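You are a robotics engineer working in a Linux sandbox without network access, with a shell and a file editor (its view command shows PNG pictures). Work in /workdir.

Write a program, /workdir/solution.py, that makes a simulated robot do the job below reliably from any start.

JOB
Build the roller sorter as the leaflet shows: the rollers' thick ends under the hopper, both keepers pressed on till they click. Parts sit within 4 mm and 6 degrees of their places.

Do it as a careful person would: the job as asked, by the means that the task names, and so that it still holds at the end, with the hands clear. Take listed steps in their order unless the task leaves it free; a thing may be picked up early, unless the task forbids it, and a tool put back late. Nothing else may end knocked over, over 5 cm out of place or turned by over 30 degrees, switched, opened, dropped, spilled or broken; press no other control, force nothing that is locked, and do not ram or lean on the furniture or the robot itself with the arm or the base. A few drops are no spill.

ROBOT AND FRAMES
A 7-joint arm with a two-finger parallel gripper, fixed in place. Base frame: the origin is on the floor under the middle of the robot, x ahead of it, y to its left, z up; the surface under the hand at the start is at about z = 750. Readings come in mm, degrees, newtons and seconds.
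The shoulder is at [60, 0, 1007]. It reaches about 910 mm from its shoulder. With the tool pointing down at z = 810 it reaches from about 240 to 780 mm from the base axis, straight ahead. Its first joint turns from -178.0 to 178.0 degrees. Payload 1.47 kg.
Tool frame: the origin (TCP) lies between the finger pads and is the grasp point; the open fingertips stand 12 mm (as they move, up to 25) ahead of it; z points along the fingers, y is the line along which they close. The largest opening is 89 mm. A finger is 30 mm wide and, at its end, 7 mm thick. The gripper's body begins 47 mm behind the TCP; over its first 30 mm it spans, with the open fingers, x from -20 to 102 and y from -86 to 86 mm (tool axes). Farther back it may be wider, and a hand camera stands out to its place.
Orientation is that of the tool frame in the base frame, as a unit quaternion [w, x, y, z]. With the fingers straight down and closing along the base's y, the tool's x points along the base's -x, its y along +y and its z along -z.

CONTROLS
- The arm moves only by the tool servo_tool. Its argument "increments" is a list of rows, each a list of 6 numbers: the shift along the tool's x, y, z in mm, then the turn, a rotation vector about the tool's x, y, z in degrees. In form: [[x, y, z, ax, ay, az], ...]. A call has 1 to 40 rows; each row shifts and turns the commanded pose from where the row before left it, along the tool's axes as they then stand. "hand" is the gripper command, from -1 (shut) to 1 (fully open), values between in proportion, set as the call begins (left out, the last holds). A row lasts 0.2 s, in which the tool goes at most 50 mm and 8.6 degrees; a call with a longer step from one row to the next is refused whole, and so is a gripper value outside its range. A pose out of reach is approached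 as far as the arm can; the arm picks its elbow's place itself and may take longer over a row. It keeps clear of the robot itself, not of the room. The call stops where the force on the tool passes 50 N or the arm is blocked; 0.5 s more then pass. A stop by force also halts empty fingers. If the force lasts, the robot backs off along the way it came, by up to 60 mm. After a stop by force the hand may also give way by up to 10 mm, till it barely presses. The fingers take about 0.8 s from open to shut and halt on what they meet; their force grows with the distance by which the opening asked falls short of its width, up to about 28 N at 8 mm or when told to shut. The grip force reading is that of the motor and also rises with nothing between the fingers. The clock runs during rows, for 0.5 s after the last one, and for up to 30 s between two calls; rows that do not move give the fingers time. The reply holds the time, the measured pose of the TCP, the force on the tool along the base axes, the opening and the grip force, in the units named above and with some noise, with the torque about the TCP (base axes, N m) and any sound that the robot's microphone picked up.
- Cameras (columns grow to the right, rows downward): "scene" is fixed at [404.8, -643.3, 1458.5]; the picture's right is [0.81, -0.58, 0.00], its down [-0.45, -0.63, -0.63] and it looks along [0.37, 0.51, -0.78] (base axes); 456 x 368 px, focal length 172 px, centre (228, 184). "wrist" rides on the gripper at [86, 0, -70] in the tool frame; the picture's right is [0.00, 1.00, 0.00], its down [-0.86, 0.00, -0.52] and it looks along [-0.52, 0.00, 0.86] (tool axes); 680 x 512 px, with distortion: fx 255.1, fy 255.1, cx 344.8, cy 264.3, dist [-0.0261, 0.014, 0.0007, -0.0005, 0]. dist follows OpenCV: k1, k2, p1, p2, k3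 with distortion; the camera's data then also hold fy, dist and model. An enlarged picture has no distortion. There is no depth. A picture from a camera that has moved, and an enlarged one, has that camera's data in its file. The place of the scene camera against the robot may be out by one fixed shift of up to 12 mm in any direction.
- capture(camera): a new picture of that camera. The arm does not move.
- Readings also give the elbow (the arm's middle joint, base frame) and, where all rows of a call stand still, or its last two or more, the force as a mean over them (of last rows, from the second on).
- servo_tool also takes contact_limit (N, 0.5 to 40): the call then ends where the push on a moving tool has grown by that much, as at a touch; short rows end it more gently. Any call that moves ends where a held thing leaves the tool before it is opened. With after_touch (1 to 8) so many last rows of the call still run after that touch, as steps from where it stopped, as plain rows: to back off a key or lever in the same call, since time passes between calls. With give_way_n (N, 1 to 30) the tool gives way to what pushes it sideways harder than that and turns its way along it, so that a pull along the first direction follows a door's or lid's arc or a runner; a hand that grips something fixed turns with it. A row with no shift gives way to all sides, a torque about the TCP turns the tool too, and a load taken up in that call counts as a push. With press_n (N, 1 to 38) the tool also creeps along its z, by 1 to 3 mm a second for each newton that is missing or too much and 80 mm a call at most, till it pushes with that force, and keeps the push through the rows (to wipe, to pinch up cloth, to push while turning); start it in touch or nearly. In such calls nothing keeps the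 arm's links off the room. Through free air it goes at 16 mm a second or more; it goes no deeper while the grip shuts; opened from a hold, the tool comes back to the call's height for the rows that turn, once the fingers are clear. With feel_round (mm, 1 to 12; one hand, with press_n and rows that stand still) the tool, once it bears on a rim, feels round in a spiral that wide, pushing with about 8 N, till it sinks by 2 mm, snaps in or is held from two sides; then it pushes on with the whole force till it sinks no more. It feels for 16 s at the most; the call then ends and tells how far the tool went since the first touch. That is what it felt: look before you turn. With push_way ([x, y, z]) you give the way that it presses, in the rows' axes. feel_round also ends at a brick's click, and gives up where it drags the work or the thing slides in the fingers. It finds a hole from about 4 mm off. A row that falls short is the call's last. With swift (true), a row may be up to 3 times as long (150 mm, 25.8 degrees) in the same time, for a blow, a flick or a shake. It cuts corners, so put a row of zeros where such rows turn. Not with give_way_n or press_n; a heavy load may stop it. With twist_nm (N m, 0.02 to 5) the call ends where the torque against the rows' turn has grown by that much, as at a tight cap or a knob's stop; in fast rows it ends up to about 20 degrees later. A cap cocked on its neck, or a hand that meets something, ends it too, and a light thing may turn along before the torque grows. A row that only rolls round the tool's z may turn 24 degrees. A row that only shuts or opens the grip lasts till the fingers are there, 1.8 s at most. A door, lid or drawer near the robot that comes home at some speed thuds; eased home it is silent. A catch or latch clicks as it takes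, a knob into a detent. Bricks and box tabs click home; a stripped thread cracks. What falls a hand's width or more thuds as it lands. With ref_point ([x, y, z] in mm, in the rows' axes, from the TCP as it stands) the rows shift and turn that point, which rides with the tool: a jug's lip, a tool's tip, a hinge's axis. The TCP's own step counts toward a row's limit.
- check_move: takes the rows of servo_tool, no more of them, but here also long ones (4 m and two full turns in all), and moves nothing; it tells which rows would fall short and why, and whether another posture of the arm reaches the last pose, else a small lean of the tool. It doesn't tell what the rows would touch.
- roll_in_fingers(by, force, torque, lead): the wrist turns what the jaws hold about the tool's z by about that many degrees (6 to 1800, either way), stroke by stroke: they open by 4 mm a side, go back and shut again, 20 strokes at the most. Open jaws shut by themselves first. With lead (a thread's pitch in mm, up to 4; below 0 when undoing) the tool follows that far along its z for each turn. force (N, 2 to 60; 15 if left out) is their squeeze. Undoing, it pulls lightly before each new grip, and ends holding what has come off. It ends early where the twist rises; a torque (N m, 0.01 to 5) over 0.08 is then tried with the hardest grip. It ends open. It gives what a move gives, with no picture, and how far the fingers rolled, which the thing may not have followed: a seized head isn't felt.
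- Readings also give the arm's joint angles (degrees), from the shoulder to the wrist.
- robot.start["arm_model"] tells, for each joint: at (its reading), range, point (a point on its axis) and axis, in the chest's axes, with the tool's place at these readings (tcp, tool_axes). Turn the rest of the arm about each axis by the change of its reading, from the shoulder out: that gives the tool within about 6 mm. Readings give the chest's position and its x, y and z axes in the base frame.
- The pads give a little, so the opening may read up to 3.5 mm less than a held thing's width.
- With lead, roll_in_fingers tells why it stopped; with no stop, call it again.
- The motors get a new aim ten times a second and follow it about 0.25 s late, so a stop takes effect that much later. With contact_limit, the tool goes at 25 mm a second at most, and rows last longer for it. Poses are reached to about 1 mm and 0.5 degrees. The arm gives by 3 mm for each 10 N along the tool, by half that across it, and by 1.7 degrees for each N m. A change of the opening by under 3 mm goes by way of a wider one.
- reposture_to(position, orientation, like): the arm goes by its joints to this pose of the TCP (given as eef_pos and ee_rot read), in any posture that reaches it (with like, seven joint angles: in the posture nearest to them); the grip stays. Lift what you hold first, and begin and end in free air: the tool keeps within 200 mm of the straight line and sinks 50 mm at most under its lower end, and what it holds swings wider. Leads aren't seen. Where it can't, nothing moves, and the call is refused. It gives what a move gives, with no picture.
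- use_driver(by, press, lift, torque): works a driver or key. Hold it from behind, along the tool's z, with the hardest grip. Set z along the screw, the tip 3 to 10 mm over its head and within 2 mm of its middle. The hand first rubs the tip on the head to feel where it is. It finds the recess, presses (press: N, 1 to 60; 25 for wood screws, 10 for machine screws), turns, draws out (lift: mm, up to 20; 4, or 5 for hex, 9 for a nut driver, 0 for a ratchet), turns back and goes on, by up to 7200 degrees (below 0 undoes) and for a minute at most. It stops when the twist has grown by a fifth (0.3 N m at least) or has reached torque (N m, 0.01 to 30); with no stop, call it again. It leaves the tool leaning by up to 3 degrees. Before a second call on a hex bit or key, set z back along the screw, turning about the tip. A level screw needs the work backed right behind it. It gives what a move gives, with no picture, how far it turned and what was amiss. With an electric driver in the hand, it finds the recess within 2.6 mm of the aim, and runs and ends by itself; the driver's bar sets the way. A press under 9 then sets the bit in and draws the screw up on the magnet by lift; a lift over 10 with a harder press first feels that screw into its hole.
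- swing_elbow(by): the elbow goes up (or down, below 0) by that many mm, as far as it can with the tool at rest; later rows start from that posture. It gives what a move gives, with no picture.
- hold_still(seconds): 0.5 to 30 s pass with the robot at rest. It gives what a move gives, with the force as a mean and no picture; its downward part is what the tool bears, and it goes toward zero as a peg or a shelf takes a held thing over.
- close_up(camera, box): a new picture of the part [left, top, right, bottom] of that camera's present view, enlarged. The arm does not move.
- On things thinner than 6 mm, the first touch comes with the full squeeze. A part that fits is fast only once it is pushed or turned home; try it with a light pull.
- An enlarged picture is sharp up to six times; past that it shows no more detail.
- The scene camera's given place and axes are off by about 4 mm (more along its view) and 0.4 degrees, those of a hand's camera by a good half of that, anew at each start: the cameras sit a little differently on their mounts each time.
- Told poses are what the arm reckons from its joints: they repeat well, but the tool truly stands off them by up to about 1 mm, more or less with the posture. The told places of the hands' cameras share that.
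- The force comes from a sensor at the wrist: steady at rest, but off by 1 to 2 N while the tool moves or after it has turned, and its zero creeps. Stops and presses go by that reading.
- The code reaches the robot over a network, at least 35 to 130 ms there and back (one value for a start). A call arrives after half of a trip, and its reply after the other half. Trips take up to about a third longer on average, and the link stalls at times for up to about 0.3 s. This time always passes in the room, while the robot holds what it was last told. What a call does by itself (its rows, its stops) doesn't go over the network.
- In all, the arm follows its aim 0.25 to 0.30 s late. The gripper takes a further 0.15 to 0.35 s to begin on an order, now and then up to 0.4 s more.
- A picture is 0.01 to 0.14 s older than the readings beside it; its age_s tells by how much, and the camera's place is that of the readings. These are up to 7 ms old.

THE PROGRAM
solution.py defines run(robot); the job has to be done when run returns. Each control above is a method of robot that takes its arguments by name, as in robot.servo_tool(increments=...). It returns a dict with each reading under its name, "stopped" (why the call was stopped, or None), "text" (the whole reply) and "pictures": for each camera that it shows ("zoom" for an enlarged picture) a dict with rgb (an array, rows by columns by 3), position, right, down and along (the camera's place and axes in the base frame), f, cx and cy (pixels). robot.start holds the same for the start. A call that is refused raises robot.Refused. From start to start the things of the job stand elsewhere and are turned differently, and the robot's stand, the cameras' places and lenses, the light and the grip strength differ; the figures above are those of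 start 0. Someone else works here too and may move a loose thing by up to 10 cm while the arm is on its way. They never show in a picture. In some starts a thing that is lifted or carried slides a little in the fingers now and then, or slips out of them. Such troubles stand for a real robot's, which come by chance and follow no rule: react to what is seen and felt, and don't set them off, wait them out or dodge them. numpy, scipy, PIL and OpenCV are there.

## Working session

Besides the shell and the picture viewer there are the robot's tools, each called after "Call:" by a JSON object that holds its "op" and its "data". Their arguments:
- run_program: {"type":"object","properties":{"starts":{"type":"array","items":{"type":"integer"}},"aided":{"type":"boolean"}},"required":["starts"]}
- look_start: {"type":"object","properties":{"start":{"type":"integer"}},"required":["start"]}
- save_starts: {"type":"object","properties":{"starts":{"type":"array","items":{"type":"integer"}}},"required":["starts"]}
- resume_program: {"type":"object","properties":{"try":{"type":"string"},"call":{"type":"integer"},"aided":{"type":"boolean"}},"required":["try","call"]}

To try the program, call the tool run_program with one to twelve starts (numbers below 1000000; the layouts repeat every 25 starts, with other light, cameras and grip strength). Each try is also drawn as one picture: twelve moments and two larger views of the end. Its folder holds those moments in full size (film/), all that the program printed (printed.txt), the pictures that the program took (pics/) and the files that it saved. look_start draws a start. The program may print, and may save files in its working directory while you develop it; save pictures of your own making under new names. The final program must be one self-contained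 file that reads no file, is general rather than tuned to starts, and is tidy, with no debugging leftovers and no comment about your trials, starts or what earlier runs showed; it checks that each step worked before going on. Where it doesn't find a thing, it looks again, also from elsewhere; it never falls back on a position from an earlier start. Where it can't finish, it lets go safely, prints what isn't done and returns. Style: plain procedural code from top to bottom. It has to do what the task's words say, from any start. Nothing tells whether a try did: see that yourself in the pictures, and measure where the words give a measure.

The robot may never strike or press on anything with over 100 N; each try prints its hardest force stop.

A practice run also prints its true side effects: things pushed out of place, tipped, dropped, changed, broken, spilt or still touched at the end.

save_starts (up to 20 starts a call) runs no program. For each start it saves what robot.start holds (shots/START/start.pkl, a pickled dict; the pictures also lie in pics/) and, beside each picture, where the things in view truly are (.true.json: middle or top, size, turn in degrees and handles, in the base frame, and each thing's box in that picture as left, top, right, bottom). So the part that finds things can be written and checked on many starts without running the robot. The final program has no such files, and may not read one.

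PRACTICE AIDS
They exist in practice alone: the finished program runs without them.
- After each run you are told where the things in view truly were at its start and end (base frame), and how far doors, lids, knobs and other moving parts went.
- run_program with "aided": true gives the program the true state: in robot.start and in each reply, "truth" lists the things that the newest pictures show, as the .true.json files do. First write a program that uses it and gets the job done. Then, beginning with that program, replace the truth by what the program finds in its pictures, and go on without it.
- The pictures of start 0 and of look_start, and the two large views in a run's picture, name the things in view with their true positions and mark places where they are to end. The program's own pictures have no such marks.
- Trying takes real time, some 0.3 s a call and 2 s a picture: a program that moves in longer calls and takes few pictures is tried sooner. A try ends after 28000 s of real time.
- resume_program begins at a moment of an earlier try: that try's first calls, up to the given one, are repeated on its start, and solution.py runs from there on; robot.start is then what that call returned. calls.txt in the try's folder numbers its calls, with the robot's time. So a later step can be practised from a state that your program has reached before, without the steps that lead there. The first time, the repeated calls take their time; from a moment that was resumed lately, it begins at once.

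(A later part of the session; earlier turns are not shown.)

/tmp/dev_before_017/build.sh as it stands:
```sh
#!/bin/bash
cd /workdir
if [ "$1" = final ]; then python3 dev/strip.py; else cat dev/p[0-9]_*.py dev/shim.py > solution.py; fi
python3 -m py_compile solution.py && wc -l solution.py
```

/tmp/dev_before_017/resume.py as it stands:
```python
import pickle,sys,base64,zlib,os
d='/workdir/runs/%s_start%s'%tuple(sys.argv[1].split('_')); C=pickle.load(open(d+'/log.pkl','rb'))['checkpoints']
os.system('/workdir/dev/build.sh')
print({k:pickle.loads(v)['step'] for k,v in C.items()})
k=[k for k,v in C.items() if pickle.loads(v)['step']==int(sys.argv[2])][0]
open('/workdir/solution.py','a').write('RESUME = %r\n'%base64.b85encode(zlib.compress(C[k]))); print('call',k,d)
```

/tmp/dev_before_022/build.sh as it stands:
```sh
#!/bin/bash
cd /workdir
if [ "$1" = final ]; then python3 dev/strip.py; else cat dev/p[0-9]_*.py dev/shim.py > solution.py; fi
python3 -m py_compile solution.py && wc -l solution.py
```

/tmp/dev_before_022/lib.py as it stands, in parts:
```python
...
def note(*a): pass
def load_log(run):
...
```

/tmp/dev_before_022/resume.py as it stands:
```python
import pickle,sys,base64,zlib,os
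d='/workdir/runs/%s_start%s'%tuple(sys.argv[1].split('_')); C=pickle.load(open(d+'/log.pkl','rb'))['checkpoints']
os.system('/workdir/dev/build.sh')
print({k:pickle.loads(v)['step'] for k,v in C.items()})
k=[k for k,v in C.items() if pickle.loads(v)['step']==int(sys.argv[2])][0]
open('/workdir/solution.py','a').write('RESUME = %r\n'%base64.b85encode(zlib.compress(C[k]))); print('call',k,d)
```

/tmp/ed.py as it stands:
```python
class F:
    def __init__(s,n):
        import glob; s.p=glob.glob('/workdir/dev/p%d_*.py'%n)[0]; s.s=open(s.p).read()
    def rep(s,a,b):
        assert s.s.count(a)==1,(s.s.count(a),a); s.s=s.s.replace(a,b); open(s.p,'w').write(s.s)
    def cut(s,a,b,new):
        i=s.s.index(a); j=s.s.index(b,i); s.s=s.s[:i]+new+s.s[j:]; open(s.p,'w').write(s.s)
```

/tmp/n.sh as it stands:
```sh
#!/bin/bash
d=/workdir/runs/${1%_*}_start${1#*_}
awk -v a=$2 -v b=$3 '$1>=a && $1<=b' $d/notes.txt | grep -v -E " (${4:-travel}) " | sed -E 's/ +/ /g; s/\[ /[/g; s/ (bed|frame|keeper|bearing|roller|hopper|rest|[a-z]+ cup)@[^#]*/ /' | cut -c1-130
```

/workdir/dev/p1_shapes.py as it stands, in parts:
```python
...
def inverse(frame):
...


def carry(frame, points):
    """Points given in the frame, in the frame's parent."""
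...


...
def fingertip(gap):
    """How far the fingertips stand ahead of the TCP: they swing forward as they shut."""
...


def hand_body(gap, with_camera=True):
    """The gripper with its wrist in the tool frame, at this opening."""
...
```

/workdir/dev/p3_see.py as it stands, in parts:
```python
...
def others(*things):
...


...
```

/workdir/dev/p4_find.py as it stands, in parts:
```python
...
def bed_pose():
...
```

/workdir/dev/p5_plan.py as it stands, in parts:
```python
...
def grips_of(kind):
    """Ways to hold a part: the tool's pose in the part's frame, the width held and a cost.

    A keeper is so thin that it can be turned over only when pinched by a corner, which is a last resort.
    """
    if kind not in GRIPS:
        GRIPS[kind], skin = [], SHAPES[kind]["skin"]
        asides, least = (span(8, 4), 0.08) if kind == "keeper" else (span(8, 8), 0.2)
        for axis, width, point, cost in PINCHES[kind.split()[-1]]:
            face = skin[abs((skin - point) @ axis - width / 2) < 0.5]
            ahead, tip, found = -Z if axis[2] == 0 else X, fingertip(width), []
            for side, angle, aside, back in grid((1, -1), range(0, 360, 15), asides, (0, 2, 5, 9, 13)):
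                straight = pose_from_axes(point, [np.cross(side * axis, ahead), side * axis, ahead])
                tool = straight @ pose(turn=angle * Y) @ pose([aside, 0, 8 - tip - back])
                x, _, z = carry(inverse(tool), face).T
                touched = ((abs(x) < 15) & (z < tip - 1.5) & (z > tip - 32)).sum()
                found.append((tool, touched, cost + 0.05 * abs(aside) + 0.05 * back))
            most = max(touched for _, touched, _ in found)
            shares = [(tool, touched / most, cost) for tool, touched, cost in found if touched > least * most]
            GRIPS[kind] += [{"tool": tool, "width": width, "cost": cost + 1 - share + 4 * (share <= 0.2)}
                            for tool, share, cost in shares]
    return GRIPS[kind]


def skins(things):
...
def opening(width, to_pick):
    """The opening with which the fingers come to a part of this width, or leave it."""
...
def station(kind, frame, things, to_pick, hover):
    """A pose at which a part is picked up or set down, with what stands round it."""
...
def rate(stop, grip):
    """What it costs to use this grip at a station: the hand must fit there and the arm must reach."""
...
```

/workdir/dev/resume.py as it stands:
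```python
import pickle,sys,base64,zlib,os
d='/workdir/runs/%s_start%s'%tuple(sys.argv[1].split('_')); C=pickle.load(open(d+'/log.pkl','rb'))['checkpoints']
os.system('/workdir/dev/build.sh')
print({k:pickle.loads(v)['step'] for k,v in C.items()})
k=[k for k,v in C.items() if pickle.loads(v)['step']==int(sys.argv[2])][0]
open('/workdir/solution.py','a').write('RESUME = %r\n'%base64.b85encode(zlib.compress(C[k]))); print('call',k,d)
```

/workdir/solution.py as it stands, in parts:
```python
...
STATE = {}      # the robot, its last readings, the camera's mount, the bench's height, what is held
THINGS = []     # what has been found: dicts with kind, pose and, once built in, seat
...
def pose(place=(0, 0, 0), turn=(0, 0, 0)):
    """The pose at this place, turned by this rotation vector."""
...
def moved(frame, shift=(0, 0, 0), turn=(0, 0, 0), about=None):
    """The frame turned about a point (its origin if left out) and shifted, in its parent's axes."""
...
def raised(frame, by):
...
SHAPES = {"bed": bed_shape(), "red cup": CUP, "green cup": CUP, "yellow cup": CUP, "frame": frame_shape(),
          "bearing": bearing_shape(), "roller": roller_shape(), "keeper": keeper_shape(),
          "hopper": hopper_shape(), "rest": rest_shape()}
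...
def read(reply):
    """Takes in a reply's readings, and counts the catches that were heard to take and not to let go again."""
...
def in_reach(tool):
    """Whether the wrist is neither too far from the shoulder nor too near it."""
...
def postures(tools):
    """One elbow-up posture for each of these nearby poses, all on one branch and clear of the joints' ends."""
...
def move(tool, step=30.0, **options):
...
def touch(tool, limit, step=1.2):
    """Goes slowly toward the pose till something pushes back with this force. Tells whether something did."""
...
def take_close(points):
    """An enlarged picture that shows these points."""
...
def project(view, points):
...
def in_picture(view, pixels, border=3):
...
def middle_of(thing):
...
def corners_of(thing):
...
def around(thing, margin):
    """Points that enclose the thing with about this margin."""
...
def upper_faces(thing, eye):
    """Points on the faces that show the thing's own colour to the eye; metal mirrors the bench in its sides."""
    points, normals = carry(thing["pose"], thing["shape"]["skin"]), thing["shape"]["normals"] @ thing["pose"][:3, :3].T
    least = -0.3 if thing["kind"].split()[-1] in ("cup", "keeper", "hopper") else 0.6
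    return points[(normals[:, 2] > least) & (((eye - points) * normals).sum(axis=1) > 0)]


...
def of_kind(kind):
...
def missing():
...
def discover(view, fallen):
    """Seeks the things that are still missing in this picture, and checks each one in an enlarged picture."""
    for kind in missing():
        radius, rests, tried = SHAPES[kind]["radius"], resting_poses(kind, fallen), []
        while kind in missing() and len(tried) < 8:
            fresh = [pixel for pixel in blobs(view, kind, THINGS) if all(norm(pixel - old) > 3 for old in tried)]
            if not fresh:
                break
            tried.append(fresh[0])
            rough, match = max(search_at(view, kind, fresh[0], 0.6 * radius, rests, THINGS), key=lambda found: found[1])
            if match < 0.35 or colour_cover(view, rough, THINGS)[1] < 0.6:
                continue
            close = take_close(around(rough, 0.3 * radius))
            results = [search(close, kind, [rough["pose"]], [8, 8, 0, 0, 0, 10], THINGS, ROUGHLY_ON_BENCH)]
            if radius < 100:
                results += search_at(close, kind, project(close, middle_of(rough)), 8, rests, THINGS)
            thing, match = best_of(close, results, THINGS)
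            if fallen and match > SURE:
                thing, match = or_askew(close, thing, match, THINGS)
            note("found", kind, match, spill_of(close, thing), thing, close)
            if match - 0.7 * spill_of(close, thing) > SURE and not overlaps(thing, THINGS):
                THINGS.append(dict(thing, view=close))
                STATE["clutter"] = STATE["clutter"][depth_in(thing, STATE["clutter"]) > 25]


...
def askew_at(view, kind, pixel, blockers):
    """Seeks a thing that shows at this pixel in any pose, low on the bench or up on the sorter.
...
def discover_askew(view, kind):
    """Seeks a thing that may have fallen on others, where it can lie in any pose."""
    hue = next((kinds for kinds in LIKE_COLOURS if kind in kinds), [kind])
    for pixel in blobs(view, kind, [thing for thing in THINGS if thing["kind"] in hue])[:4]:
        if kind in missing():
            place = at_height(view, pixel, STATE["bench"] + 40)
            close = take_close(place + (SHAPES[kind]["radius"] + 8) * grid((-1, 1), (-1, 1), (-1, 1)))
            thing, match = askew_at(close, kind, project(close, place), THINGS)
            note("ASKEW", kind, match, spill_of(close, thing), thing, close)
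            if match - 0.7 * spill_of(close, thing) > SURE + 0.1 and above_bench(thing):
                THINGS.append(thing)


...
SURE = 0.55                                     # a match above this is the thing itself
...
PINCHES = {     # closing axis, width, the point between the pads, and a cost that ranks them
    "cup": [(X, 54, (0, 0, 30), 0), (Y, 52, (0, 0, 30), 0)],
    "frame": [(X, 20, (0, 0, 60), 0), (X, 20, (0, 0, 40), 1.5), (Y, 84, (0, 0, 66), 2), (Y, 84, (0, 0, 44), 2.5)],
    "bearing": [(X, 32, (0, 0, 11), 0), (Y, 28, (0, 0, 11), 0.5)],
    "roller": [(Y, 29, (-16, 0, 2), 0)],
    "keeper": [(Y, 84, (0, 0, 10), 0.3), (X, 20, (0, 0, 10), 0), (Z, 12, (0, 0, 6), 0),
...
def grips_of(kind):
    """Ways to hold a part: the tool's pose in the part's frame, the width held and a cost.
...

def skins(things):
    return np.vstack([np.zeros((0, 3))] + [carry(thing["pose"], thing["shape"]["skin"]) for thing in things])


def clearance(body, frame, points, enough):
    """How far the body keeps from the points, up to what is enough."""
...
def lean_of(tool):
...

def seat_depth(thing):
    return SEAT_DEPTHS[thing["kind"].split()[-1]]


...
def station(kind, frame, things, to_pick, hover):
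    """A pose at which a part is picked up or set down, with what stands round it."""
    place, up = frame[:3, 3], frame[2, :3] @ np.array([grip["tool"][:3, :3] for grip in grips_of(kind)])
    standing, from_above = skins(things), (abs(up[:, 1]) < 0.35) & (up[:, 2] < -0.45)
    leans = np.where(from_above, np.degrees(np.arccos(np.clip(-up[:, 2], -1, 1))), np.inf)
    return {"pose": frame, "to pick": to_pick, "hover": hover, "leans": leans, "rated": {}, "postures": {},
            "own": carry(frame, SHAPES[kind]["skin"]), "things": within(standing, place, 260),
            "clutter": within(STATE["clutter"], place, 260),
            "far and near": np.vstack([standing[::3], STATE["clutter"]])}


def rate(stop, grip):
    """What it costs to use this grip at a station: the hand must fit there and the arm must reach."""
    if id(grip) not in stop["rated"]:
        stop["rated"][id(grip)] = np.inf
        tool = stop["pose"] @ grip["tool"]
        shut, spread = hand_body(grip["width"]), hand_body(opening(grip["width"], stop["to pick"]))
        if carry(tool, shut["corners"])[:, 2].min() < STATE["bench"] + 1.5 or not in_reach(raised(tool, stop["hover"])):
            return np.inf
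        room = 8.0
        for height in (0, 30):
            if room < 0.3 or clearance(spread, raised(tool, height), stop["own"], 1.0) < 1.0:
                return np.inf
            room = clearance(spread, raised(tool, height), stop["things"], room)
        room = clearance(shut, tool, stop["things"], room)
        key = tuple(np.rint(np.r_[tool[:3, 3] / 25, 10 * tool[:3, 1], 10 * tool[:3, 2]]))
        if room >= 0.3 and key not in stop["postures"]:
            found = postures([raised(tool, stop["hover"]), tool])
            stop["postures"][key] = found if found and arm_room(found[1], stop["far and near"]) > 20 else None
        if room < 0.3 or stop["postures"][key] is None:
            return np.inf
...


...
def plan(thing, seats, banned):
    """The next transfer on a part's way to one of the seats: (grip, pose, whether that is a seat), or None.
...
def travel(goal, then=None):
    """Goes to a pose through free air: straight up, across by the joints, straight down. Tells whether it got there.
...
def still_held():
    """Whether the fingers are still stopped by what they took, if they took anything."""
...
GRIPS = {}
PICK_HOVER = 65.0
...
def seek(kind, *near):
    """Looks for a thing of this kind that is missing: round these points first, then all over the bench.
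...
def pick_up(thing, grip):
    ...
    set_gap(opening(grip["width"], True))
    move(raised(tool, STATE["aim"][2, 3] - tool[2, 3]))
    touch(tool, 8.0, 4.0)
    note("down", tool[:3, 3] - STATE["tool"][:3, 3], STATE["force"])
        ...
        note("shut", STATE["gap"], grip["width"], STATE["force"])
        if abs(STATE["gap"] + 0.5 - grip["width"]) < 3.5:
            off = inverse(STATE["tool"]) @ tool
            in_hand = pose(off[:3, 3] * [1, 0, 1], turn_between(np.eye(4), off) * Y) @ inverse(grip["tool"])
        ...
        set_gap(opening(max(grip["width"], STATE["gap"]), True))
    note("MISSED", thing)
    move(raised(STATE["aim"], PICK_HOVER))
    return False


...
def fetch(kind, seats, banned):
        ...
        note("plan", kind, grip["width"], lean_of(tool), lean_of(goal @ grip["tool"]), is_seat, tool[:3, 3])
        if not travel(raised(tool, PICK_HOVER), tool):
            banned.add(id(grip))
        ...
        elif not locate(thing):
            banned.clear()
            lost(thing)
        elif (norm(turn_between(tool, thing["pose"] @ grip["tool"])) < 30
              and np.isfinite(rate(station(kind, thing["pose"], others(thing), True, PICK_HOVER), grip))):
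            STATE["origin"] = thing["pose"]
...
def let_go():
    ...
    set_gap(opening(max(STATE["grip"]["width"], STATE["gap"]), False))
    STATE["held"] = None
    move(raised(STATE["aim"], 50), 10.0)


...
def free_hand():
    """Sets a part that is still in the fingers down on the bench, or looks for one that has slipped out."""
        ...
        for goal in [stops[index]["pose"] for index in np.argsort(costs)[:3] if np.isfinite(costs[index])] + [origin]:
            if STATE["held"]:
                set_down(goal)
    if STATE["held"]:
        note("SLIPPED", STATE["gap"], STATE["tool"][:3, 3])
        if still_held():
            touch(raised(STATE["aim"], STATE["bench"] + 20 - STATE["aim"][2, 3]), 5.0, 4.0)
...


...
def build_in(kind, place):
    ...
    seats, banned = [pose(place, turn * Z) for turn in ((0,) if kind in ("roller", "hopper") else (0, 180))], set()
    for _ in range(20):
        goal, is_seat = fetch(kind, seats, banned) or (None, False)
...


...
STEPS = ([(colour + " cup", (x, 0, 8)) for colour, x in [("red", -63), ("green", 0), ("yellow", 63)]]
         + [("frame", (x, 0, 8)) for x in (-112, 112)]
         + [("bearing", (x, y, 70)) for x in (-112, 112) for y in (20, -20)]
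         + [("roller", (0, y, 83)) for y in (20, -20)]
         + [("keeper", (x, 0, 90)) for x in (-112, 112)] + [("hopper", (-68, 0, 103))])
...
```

View /tmp/m.png

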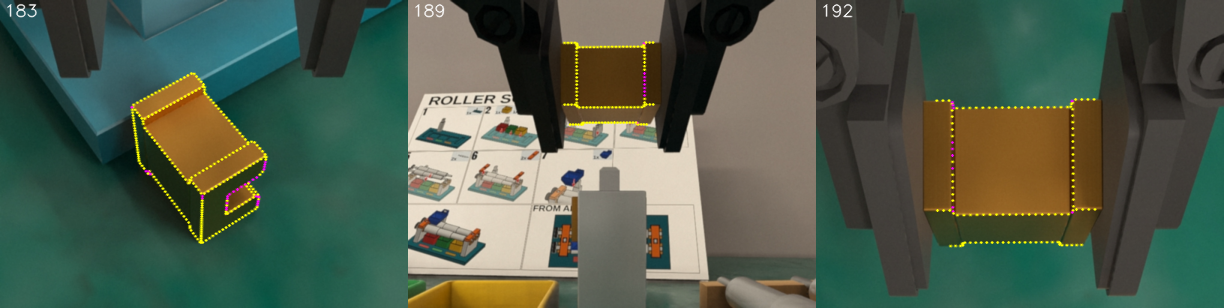

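```bash
cd /workdir; export OMP_NUM_THREADS=1; cp -r dev /tmp/dev_before_026; cp solution.py /tmp/old_solution.py; cat > /tmp/e26.py <<'E'
exec(open('/tmp/ed.py').read())
f=F(3)
f.rep('''    """Points on the faces that show the thing's own colour to the eye; metal mirrors the bench in its sides."""''',
'''    """Points on the faces that show the thing's own colour to the eye; from above, metal sides mirror the bench."""''')
f.rep('''    least = -0.3 if thing["kind"].split()[-1] in ("cup", "keeper", "hopper") else 0.6
''','''    plastic = thing["kind"].split()[-1] in ("cup", "keeper", "hopper")
    least = -0.3 if plastic or eye[2] < points[:, 2].max() + 10 else 0.6
''')
f=F(4)
f.rep('''            if fallen and match > SURE:
''','''            if fallen and match > SURE - 0.15 * (radius < 100):
''')
f.rep('''            thing, match = askew_at(close, kind, project(close, place), THINGS)
''','''            thing, match = askew_at(close, kind, project(close, place), THINGS)
            if match > SURE and not in_picture(close, project(close, corners_of(thing))).all():
                close = take_close(around(thing, 0.5 * thing["shape"]["radius"]))
                thing, match = askew_at(close, kind, project(close, middle_of(thing)), THINGS)
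''')
f=F(5)
f.rep('''    "cup": [(X, 54, (0, 0, 30), 0), (Y, 52, (0, 0, 30), 0)],''','''    "cup": [(X, 54, (0, 0, 30), 0), (Y, 52, (0, 0, 30), 0), (Z, 42, (0, 0, 21), 3)],''')
f.rep('''    "bearing": [(X, 32, (0, 0, 11), 0), (Y, 28, (0, 0, 11), 0.5)],
    "roller": [(Y, 29, (-16, 0, 2), 0)],''','''    "bearing": [(X, 32, (0, 0, 11), 0), (Y, 28, (0, 0, 11), 0.5), (Z, 19.4, (0, 0, 9.7), 3)],
    "roller": [(Y, 29, (-16, 0, 2), 0), (Y, 28, (-16, 0, 5), 4), (Y, 33, (-50, 0, 2), 5), (Y, 24, (50, 0, 2), 7)],''')
f.rep('''def seat_depth(thing):''','''def backed(tool, height):
    """The tool drawn back till it is so much higher: straight up, but never along the line on which it closes."""
    way = Z - tool[2, 1] * tool[:3, 1]
    return moved(tool, height * way / max(way[2], 0.3))


def seat_depth(thing):''')
f.rep('(abs(up[:, 1]) < 0.35)','(abs(up[:, 1]) < 0.72)')
f.rep('''        tool = stop["pose"] @ grip["tool"]
        shut, spread''','''        tool = stop["pose"] @ grip["tool"]
        hover = backed(tool, stop["hover"])
        shut, spread''')
f.rep('not in_reach(raised(tool, stop["hover"])):','not in_reach(hover):')
f.rep('clearance(spread, raised(tool, height), stop["own"], 1.0)','clearance(spread, backed(tool, height), stop["own"], 1.0)')
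f.rep('clearance(spread, raised(tool, height), stop["things"], room)','clearance(spread, backed(tool, height), stop["things"], room)')
f.rep('postures([raised(tool, stop["hover"]), tool])','postures([hover, tool])')
f.rep('''def skins(things):''','''def grips_like(kind, grip):
    """The ids of the grips that hold the part from the same side as this one."""
    return {id(other) for other in grips_of(kind) if np.allclose(other["tool"][:3, :3], grip["tool"][:3, :3], atol=0.1)}


def skins(things):''')
f=F(6)
f.rep('''    move(raised(tool, STATE["aim"][2, 3] - tool[2, 3]))
    touch(tool, 8.0, 4.0)''','''    move(backed(tool, STATE["aim"][2, 3] - tool[2, 3]))
    touch(tool, 8.0, 4.0)''')
f.rep('''        if abs(STATE["gap"] + 0.5 - grip["width"]) < 3.5:
''','''        if thing["kind"].endswith("cup") and 1.2 < abs(STATE["gap"] - grip["width"]) < 3.5:
            thing["pose"] = thing["pose"] @ pose(turn=90 * Z)      # its sides differ by 2 mm only, and were mistaken
        elif abs(STATE["gap"] + 0.5 - grip["width"]) < 3.5:
''')
f.rep('''    note("MISSED", thing)
    move(raised(STATE["aim"], PICK_HOVER))''','''    note("MISSED", thing)
    move(backed(STATE["aim"], PICK_HOVER))''')
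f.rep('''        if not travel(raised(tool, PICK_HOVER), tool):''','''        if not travel(backed(tool, PICK_HOVER), tool):''')
f.rep('''    STATE["held"] = None
    move(raised(STATE["aim"], 50), 10.0)''','''    STATE["held"] = None
    move(backed(STATE["aim"], 50), 10.0)''')
f.rep('''    banned.clear()
    if kind in missing():
        seek(kind)
    else:''','''    if banned:
        banned.clear()
    elif kind in missing():
        seek(kind)
    else:''')
f.rep('''        if STATE["held"]:
            free_hand()
    return False''','''        if STATE["held"]:
            if is_seat and still_held():
                banned |= grips_like(kind, STATE["grip"])
            free_hand()
    return False''')
f.rep('for _ in range(20):','for _ in range(25):')
E
python3 /tmp/e26.py; dev/build.sh; cat > /tmp/plan2.py <<'E'
exec(open('/workdir/dev/lib.py').read())
def setup(run,step):
    L=load_log(run); c=[pickle.loads(v) for v in L['checkpoints'].values() if pickle.loads(v)['step']==step][0]
    THINGS[:]=[dict(t,shape=SHAPES[t['kind']]) for t in c['things']]; STATE.update(c['state']); return L
def chain(th,step):
    kind,place=STEPS[step]; seats=[pose(place,t*Z) for t in ((0,) if kind in('roller','hopper') else (0,180))]; out=[]; t0=time.time()
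    for i in range(5):
        p=plan(th,seats,set())
        if p is None: out.append('NONE'); break
        g,goal,fin=p; tool=th['pose']@g['tool']
        out.append(f"w{g['width']} {lean_of(tool):.0f}(y{tool[2,1]:.2f})>{lean_of(goal@g['tool']):.0f}")
        th['pose']=goal
        if fin: break
    return out,round(time.time()-t0,1)
if __name__=='__main__':
    L=setup('025_230',1); th=of_kind('green cup')[0]; th['pose']=L['shots'][32]['things'][0][1]; print(th['pose'][2,:3],chain(th,1))
    L=setup('025_237',10); th=[t for t in of_kind('roller') if 'seat' not in t][0]; p0=th['pose']; print(chain(th,10))
    for dx in (-50,-100,-150):
        th['pose']=moved(p0,[dx,0,0]); print(dx,chain(th,10))
    print({k:len(v) for k,v in GRIPS.items()})
E
python3 /tmp/plan2.py
```

```text
1965 solution.py
[-0.68 -0.73 -0.  ] (['w42 47(y-0.00)>0', 'w52 60(y0.00)>30'], 3.9)
(['w24 2(y-0.00)>0'], 5.6)
-50 (['NONE'], 17.4)
-100 (['NONE'], 15.6)
-150 (['NONE'], 14.4)
{'green cup': 2124, 'roller': 2318}
```

```bash
cd /workdir; export OMP_NUM_THREADS=1; cat > /tmp/dbg.py <<'E'
src=open('/tmp/plan2.py').read().split("if __name__")[0]; exec(src)
L=setup('025_237',10); th=[t for t in of_kind('roller') if 'seat' not in t][0]; th['pose']=moved(th['pose'],[-100,0,0])
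print(STATE['bench'],carry(inverse(bed_pose()),middle_of(th)))
stop=station('roller',th['pose'],others(th),True,PICK_HOVER)
for k,g in enumerate(grips_of('roller')):
    if stop['leans'][k]<5 and g['width'] in(28,) and g['tool'][1,1]>0:
        tool=th['pose']@g['tool']; sp=hand_body(opening(g['width'],True))
        print(g['width'],round(g['cost'],1),'tipz',round(tool[2,3]-fingertip(g['width'])-STATE['bench'],1),'room',round(clearance(sp,tool,stop['things'],8),1),round(clearance(hand_body(g['width']),tool,stop['things'],8),1),'own',round(clearance(sp,tool,stop['own'],8),1),rate(stop,g))
E
python3 /tmp/dbg.py
```

```text
751.287825167193 [  0.93 -90.09  15.23]
28 4.9 tipz 12.1 room -3.3 -3.2 own 5.5 inf
28 4.5 tipz 12.4 room -2.5 -3.3 own 3.5 inf
28 5.0 tipz 12.6 room -2.3 -3.4 own 3.5 inf
```

```bash
cd /workdir; export OMP_NUM_THREADS=1; python3 - <<'E'
exec(open('/tmp/ed.py').read())
f=F(5)
f.rep('(Y, 28, (-16, 0, 5), 4), ','')
f.rep('''                            for tool, share, cost in shares]
''','''                            for tool, share, cost in shares]
        GRIPS[kind] += [dict(grip, tool=grip["tool"] @ pose(-6 * Z), cost=grip["cost"] + 4)
                        for grip in GRIPS[kind] if kind == "roller" and grip["cost"] < 2]
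''')
f.rep('''    A keeper is so thin that it can be turned over only when pinched by a corner, which is a last resort.
''','''    The last resorts cost more: a keeper is so thin that it can be turned over only when pinched by a corner,
    and a roller that lies against the bed can be nipped only just above its axis.
''')
E
python3 /tmp/plan2.py; sed -i 's/in(28,)/in(29,)/' /tmp/dbg.py; python3 /tmp/dbg.py | sort -k4 -n | tail -12
```

```text
[-0.68 -0.73 -0.  ] (['w42 47(y-0.00)>0', 'w52 60(y0.00)>30'], 3.7)
(['w24 2(y-0.00)>0'], 5.1)
-50 (['w29 2(y-0.00)>2', 'w29 2(y0.00)>0'], 4.1)
-100 (['w29 28(y-0.00)>28', 'w29 2(y0.00)>0'], 7.1)
-150 (['w29 13(y-0.00)>15'], 6.4)
{'green cup': 2124, 'roller': 2306}
29 0.9 tipz 9.1 room -2.3 -3.4 own 6.0 inf
29 0.5 tipz 9.4 room -2.5 -3.4 own 4.0 inf
29 0.9 tipz 9.6 room -2.8 -3.2 own 4.0 inf
29 1.0 tipz 11.1 room -3.0 -3.4 own 6.0 inf
29 0.6 tipz 11.4 room -2.5 -3.4 own 4.0 inf
29 1.0 tipz 11.6 room -2.8 -3.2 own 4.0 inf
29 4.9 tipz 15.1 room -3.3 -3.1 own 6.0 inf
29 4.5 tipz 15.4 room -2.0 -2.3 own 4.0 inf
29 4.9 tipz 15.6 room -0.8 -1.7 own 4.0 inf
29 5.0 tipz 17.1 room -3.3 -3.1 own 6.0 inf
29 4.6 tipz 17.4 room -2.0 -2.3 own 4.0 inf
29 5.0 tipz 17.6 room 0.7 0.3 own 4.0 inf
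```

```bash
cd /workdir; export OMP_NUM_THREADS=1; python3 - <<'E'
exec(open('/tmp/ed.py').read())
f=F(5)
f.rep('''        GRIPS[kind] += [dict(grip, tool=grip["tool"] @ pose(-6 * Z), cost=grip["cost"] + 4)
                        for grip in GRIPS[kind] if kind == "roller" and grip["cost"] < 2]
''','''        GRIPS[kind] += [dict(grip, tool=grip["tool"] @ pose(-back * Z), cost=grip["cost"] + 0.7 * back)
                        for grip in GRIPS[kind] for back in (5, 8) if kind == "roller" and grip["cost"] < 2]
''')
E
python3 /tmp/plan2.py; python3 dev/resume.py 025_237 10
```

```text
[-0.68 -0.73 -0.  ] (['w42 47(y-0.00)>0', 'w52 60(y0.00)>30'], 4.1)
(['w24 2(y-0.00)>0'], 6.9)
-50 (['w29 2(y-0.00)>0'], 5.6)
-100 (['w29 2(y-0.00)>2', 'w29 2(y0.00)>0'], 7.2)
-150 (['w29 2(y-0.00)>0'], 6.2)
{'green cup': 2124, 'roller': 2874}
1968 solution.py
{38: 0, 60: 1, 105: 2, 144: 3, 167: 4, 288: 5, 311: 6, 334: 7, 389: 8, 418: 9, 487: 10}
call 487 /workdir/runs/025_start237
```

Call:
{"op": "resume_program", "data": {"try": "025_start237", "call": 487, "aided": true}}

```text
start 237: the program ran to its end; ended at 1186 s after 105 calls; force stops 0; side effects: none; picture: runs/026_start237/film.png
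truly, at the start (base frame, mm): sorter bed middle [563.0, 4.0, 817.0], turned 1.0 degrees; red catch cup middle [487.0, -363.0, 771.0], turned 119.0 degrees; green catch cup middle [455.0, -148.0, 771.0], turned 87.0 degrees; yellow catch cup middle [643.0, -350.0, 771.0], turned -16.0 degrees; end frame middle [534.0, 272.0, 796.0], turned -110.0 degrees; bronze bearing middle [419.0, 338.0, 760.0], turned 118.0 degrees; bronze bearing middle [622.0, 126.0, 760.0], turned 124.0 degrees; end frame middle [502.0, 328.0, 796.0], turned -97.0 degrees; bronze bearing middle [536.0, 191.0, 760.0], turned 71.0 degrees; bronze bearing middle [577.0, 455.0, 760.0], turned 2.0 degrees; stepped roller middle [674.0, -139.0, 773.0], turned 80.0 degrees; stepped roller middle [663.0, -200.0, 773.0], turned 80.0 degrees; blue hopper middle [746.0, 337.0, 772.0], turned -29.0 degrees; orange keeper middle [627.0, 331.0, 756.0], turned 151.0 degrees; orange keeper middle [734.0, 171.0, 756.0], turned 85.0 degrees; roller rest middle [675.0, -170.0, 763.0], turned -10.0 degrees
truly, at the end (base frame, mm): sorter bed middle [563.0, 4.0, 817.0], turned 1.0 degrees; red catch cup middle [500.0, 4.0, 779.0], turned 1.0 degrees; green catch cup middle [563.0, 4.0, 779.0], turned -180.0 degrees; yellow catch cup middle [626.0, 4.0, 779.0], turned 1.0 degrees; end frame middle [451.0, 3.0, 804.0], turned -179.0 degrees; bronze bearing middle [675.0, 25.0, 830.0], turned -180.0 degrees; end frame middle [675.0, 5.0, 805.0], turned 0.0 degrees; bronze bearing middle [676.0, -15.0, 830.0], turned -179.0 degrees; stepped roller middle [557.0, -17.0, 833.0], turned 91.0 degrees; stepped roller middle [557.0, 24.0, 833.0], turned 91.0 degrees; blue hopper middle [495.0, 24.0, 875.0], turned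 1.0 degrees; orange keeper middle [675.0, 5.0, 846.0], turned -179.0 degrees; orange keeper middle [451.0, 3.0, 846.0], turned 1.0 degrees; roller rest middle [675.0, -175.0, 763.0], turned -10.0 degrees; leaflet middle [916.0, 139.0, 883.0], turned -89.0 degrees
truly, parts that move: second cardboard box left flap turns from -90 (shut) to 60 (open) degrees: 7 at the start, 7 to 7 on the way, 7 at the end
undone []
calls 105 cpu 27 16 SLID 0.91 [-1.72|21 SLID 0.89 [|21 STUCK roller|50 HEARD snap|73 HEARD snap|96 SLID 0.94 [-0.73
```

```bash
cd /workdir; tail -c 300 solution.py | cut -c1-100; ls runs | tail -3; /tmp/n.sh 026_237 0 34 "travel|sorter|seat"
```

```text
et!S#;N*k%KlskKzV_Q`t^bYh_1&-0`>VhG&+fYK``JH#|LEuc^zTgTH(wk)eEQZ0U;2)(eEzQ=zw`8ixBlH*-}XJ<@>$8JZ+!6O
025_start233
025_start237
026_start237
0 STEP roller (0, -20, 83)
0 plan roller 24 1.84 0.39 True [729.7 -88.67 785.19]
4 locate 0.93 #0
7 down [-0.57 0.07 0.31] [-0.1 -0.2 0.2]
8 shut 23.50 24 [-0.2 0.8 0.2]
9 lifted 23.50 [0.2 0.2 -3.6]
16 SLID 0.91 [-1.72 0.31 1. ] [0. 6. 0.21] #3
16 off [0.12 -0.42 30.56] [0.3 -5.56 -0.09]
18 held 0.93 [0.21 0.11 0.02] [0.01 -0.1 0.1 ] #5
18 off [-0.26 0.51 17.7 ] [0.16 0.38 0.02]
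20 lowered 2.63 [-0.4 0.1 -3.6] 0
21 SLID 0.89 [0.91 -0.38 -0.8 ] [-0.01 -3.18 -0.29] #7
21 off [0.89 0.23 6.66] [0.14 2.64 0.17]
21 STUCK 
24 held 0.93 [-0.02 0.1 0. ] [0. 0. 0.09] #9
24 off [-0.71 -0.02 15.45] [-0.18 -0.33 0.04]
26 lowered -0.28 [-0.5 0.1 -2. ] 0
27 held 0.89 [0.05 0.34 0.25] [-0.01 0.25 0.1 ] #11
27 off [0.76 -0.45 -0.7 ] [-0.15 -0.5 0.02]
30 after 0.90 [0.18 -0.51 -0.52] [0.02 -0.49 0.08] #13
30 STEP keeper (-112, 0, 90)
30 plan keeper 84 14.79 14.51 True [751.32 207.68 772.59]
34 locate 0.86 #14
```

```bash
cd /workdir; export OMP_NUM_THREADS=1; python3 dev/resume.py 025_237 10 | tail -1; echo 'PINCHES["roller"] = PINCHES["roller"][:1]' >> solution.py
```

```text
call 487 /workdir/runs/025_start237
```

Call:
{"op": "resume_program", "data": {"try": "025_start237", "call": 487, "aided": true}}

```text
start 237: the program ran to its end; ended at 1229 s after 133 calls; force stops 0; side effects: none; picture: runs/027_start237/film.png
truly, at the start (base frame, mm): sorter bed middle [563.0, 4.0, 817.0], turned 1.0 degrees; red catch cup middle [487.0, -363.0, 771.0], turned 119.0 degrees; green catch cup middle [455.0, -148.0, 771.0], turned 87.0 degrees; yellow catch cup middle [643.0, -350.0, 771.0], turned -16.0 degrees; end frame middle [534.0, 272.0, 796.0], turned -110.0 degrees; bronze bearing middle [419.0, 338.0, 760.0], turned 118.0 degrees; bronze bearing middle [622.0, 126.0, 760.0], turned 124.0 degrees; end frame middle [502.0, 328.0, 796.0], turned -97.0 degrees; bronze bearing middle [536.0, 191.0, 760.0], turned 71.0 degrees; bronze bearing middle [577.0, 455.0, 760.0], turned 2.0 degrees; stepped roller middle [674.0, -139.0, 773.0], turned 80.0 degrees; stepped roller middle [663.0, -200.0, 773.0], turned 80.0 degrees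; blue hopper middle [746.0, 337.0, 772.0], turned -29.0 degrees; orange keeper middle [627.0, 331.0, 756.0], turned 151.0 degrees; orange keeper middle [734.0, 171.0, 756.0], turned 85.0 degrees; roller rest middle [675.0, -170.0, 763.0], turned -10.0 degrees
truly, at the end (base frame, mm): sorter bed middle [563.0, 4.0, 817.0], turned 1.0 degrees; red catch cup middle [500.0, 4.0, 779.0], turned 1.0 degrees; green catch cup middle [563.0, 4.0, 779.0], turned -180.0 degrees; yellow catch cup middle [626.0, 4.0, 779.0], turned 1.0 degrees; end frame middle [452.0, 3.0, 804.0], turned -179.0 degrees; bronze bearing middle [676.0, 26.0, 830.0], turned -179.0 degrees; end frame middle [675.0, 6.0, 805.0], turned 1.0 degrees; bronze bearing middle [675.0, -15.0, 830.0], turned -179.0 degrees; stepped roller middle [557.0, -16.0, 833.0], turned 91.0 degrees; stepped roller middle [556.0, 25.0, 833.0], turned 91.0 degrees; blue hopper middle [495.0, 24.0, 875.0], turned 1.0 degrees; orange keeper middle [675.0, 6.0, 846.0], turned 180.0 degrees; orange keeper middle [452.0, 3.0, 846.0], turned 1.0 degrees; roller rest middle [675.0, -180.0, 763.0], turned -8.0 degrees; leaflet middle [916.0, 139.0, 883.0], turned -89.0 degrees
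truly, parts that move: second cardboard box left flap turns from -90 (shut) to 60 (open) degrees: 7 at the start, 7 to 7 on the way, 7 at the end
undone []
calls 133 cpu 31 10 STOPPED servo_tool stopped|11 SLIPPED 0.00 [640.5|13 LOST roller|62 HEARD snap|85 HEARD snap|97 STOPPED servo_tool stopped|98 SLIPPED 0.00 [733.8|100 LOST hopper|119 SLID 0.90 [1.|124 SLID 0.92 [-0.32
```

```bash
cd /workdir; export OMP_NUM_THREADS=1; /tmp/n.sh 027_237 0 22 "travel|sorter|seat"; python3 dev/resume.py 025_230 1 | tail -1
```

```text
0 STEP roller (0, -20, 83)
0 plan roller 29 13.16 13.20 False [640.6 -86.47 795.79]
4 locate 0.92 #0
7 down [0.37 0.14 -0.27] [0.2 -0.2 -0.1]
8 shut 31.30 29 [0.1 0.1 0.1]
9 lifted 30.40 [0.1 -0.1 -3.1]
10 STOPPED servo_tool stopped in row 4: the held thing left the tool; the commanded pose is now the measured one [-0.9, 0.5, -0.5]
11 SLIPPED 0.00 [640.5 -87.9 876.2]
13 LOST 
17 seek roller [652.69 -87.92 846.76]
19 found roller 0.92 0.00 #2
19 plan roller 29 1.84 0.31 True [643.55 -107.54 785.8 ]
22 locate 0.96 #3
call 57 /workdir/runs/025_start230
```

Call:
{"op": "resume_program", "data": {"try": "025_start230", "call": 78, "aided": true}}

```text
start 230: the program ran to its end; ended at 1605 s after 670 calls; force stops 0; side effects: none; picture: runs/028_start230/film.png
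truly, at the start (base frame, mm): sorter bed middle [463.0, 25.0, 817.0], turned 66.0 degrees; red catch cup middle [782.0, -305.0, 771.0], turned 78.0 degrees; green catch cup middle [664.0, -398.0, 771.0], turned 14.0 degrees; yellow catch cup middle [488.0, -371.0, 771.0], turned -11.0 degrees; end frame middle [657.0, 268.0, 796.0], turned -63.0 degrees; bronze bearing middle [795.0, 351.0, 760.0], turned -16.0 degrees; bronze bearing middle [422.0, 257.0, 760.0], turned 60.0 degrees; end frame middle [550.0, 240.0, 796.0], turned -107.0 degrees; bronze bearing middle [403.0, 350.0, 760.0], turned 33.0 degrees; bronze bearing middle [707.0, 80.0, 760.0], turned -70.0 degrees; stepped roller middle [533.0, -206.0, 773.0], turned 99.0 degrees; stepped roller middle [543.0, -267.0, 773.0], turned 99.0 degrees; blue hopper middle [637.0, 380.0, 772.0], turned 132.0 degrees; orange keeper middle [739.0, 192.0, 756.0], turned 169.0 degrees; orange keeper middle [694.0, -78.0, 756.0], turned 29.0 degrees; roller rest middle [544.0, -235.0, 763.0], turned 9.0 degrees
truly, at the end (base frame, mm): sorter bed middle [463.0, 25.0, 817.0], turned 66.0 degrees; red catch cup middle [437.0, -33.0, 779.0], turned -114.0 degrees; green catch cup middle [463.0, 24.0, 779.0], turned -114.0 degrees; yellow catch cup middle [487.0, 82.0, 779.0], turned 66.0 degrees; end frame middle [508.0, 127.0, 805.0], turned -114.0 degrees; bronze bearing middle [527.0, 120.0, 830.0], turned 66.0 degrees; end frame middle [418.0, -78.0, 804.0], turned -114.0 degrees; bronze bearing middle [489.0, 136.0, 830.0], turned -114.0 degrees; bronze bearing middle [437.0, -86.0, 830.0], turned -114.0 degrees; stepped roller middle [442.0, 28.0, 833.0], turned 156.0 degrees; stepped roller middle [479.0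, 11.0, 833.0], turned 156.0 degrees; blue hopper middle [417.0, -29.0, 875.0], turned 66.0 degrees; orange keeper middle [508.0, 127.0, 846.0], turned 65.0 degrees; orange keeper middle [418.0, -78.0, 846.0], turned 66.0 degrees; roller rest middle [544.0, -233.0, 763.0], turned 9.0 degrees
truly, parts that move: second cardboard box left flap turns from -90 (shut) to 60 (open) degrees: 7 at the start, 7 to 7 on the way, 7 at the end
undone []
calls 670 cpu 537 2 LOST green cup|13 LOST green cup|45 ASKEW green cup|48 LOST green cup|80 ASKEW green cup|83 LOST green cup|117 ASKEW green cup|120 LOST green cup|153 ASKEW green cup|156 LOST green cup|189 ASKEW green cup|192 LOST green cup|226 ASKEW green cup|229 LOST green cup|261 ASKEW green cup|264 LOST green cup|296 ASKEW green cup|299 ASKEW green cup|318 STOPPED servo_tool stopped|320 SLID 0.94 [-0.36|320 STUCK green cup|326 STOPPED servo_tool stopped|523 STOPPED reposture_to the|524 SLIPPED 0.00 [|526 LOST roller|599 HEARD snap|611 MISSED keeper|629 SLID 0.92 [-3.17|634 STOPPED servo_tool stopped|634
```

```bash
cd /workdir; ls; wc -l dev/*.py; cat dev/build.sh; /tmp/n.sh 028_230 0 330 "travel|sorter|seek" | head -100
```

```text
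__pycache__
dev
pics
runs
shots
solution.py
start0
    81 dev/base.py
   151 dev/fitdims.py
    44 dev/lib.py
    11 dev/mont.py
   255 dev/p1_shapes.py
   159 dev/p2_arm.py
   388 dev/p3_see.py
   268 dev/p4_find.py
   283 dev/p5_plan.py
   556 dev/p6_job.py
     6 dev/resume.py
    59 dev/shim.py
     6 dev/show.py
    14 dev/stress.py
     7 dev/strip.py
  2288 total
#!/bin/bash
cd /workdir
if [ "$1" = final ]; then python3 dev/strip.py; else cat dev/p[0-9]_*.py dev/shim.py > solution.py; fi
python3 -m py_compile solution.py && wc -l solution.py
0 STEP green cup (0, 0, 8)
0 plan green cup 52 14.99 15.03 True [658.61 -396.08 795.89]
2 locate -0.10 #0
2 LOST 
7 rival 0.79 0.48 0.71 0.06 #2
7 found green cup 0.71 0.06 #3
7 plan green cup 52 36.45 0.11 True [614.28 -261.53 845.3 ]
9 rival 0.67 0.06 0.90 0.09 #4
9 locate 0.90 #5
9 plan green cup 52 47.03 0.11 True [604.59 -233.86 824.21]
13 locate 0.39 #6
13 LOST 
45 ASKEW green cup 0.99 0.12 #8
45 plan green cup 42 57.24 0.00 False [606.16 -208.09 846.67]
48 locate 0.03 #9
48 LOST 
80 ASKEW green cup 0.99 0.12 #11
80 plan green cup 42 56.97 0.00 False [606.11 -207.11 846.85]
83 locate 0.04 #12
83 LOST 
117 ASKEW green cup 0.85 0.00 #14
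117 plan green cup 52 38.51 0.00 False [619.25 -191.73 857.9 ]
120 locate 0.10 #15
120 LOST 
153 ASKEW green cup 0.99 0.12 #17
153 plan green cup 42 57.51 0.00 False [606.42 -207.77 846.72]
156 locate 0.08 #18
156 LOST 
189 ASKEW green cup 0.99 0.12 #20
189 plan green cup 52 2.54 60.00 False [615.58 -239.33 812.22]
192 locate 0.35 #21
192 LOST 
226 ASKEW green cup 0.99 0.12 #23
226 plan green cup 42 57.05 0.00 False [606.52 -208.9 845.2 ]
229 locate 0.10 #24
229 LOST 
261 ASKEW green cup 0.99 0.12 #26
261 plan green cup 52 32.88 0.00 False [619.56 -187.38 850.42]
264 locate 0.37 #27
264 LOST 
296 ASKEW green cup 0.65 0.00 #29
299 ASKEW green cup 0.85 0.00 #30
299 plan green cup 52 45.18 44.99 True [632.92 -204.59 828.51]
301 rival 0.78 0.10 0.80 0.07 #31
301 locate 0.78 #32
304 down [0.79 0.02 0.99] [0. 0.3 0.2]
305 shut 52.80 52 [0.4 0.3 1.6]
306 lifted 52.80 [0. 0. -0.7]
313 held 0.87 [0.34 0.17 0.13] [-0.03 0.13 0.03] #35
313 seat 0.95 #36
313 off [1.21 -0.74 36.38] [0.06 -0.02 -0.26]
315 held 0.91 [-0.2 0.28 -0.14] [0.01 -0.09 -0.03] #37
315 seat 0.94 #38
315 off [0.26 -0.93 15.04] [0.21 -0.06 -0.16]
317 lowered 7.25 [-0.2 -0.3 2. ] 0
318 STOPPED servo_tool stopped in row 3: it sank and bears again, or is held from two sides; the commanded pose is now the measure
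319 felt -1.45 [-0.1 -0.2 0.8]
320 SLID 0.94 [-0.36 0.26 -0.72] [-0.07 4.38 0.14] #39
320 seat 0.96 #40
320 off [0.44 0.73 0.31] [-4.8 0.58 0.77]
320 STUCK 
323 held 0.85 [0.32 -0.46 0.26] [-0. 0.08 0. ] #41
323 seat 0.97 #42
323 off [-0.36 0.43 13.09] [-0.08 0.04 -0.03]
325 lowered 8.27 [0.5 0.2 0.2] 0
326 STOPPED servo_tool stopped in row 3: it sank and bears again, or is held from two sides; the commanded pose is now the measure
327 felt -0.86 [-0.1 -0.1 0.4]
328 held 0.93 [-0.24 0.16 -0.19] [-0.06 -0.09 0.08] #43
328 seat 0.96 #44
328 off [1.72 0.5 -1.09] [-2.23 0.86 0.34]
```

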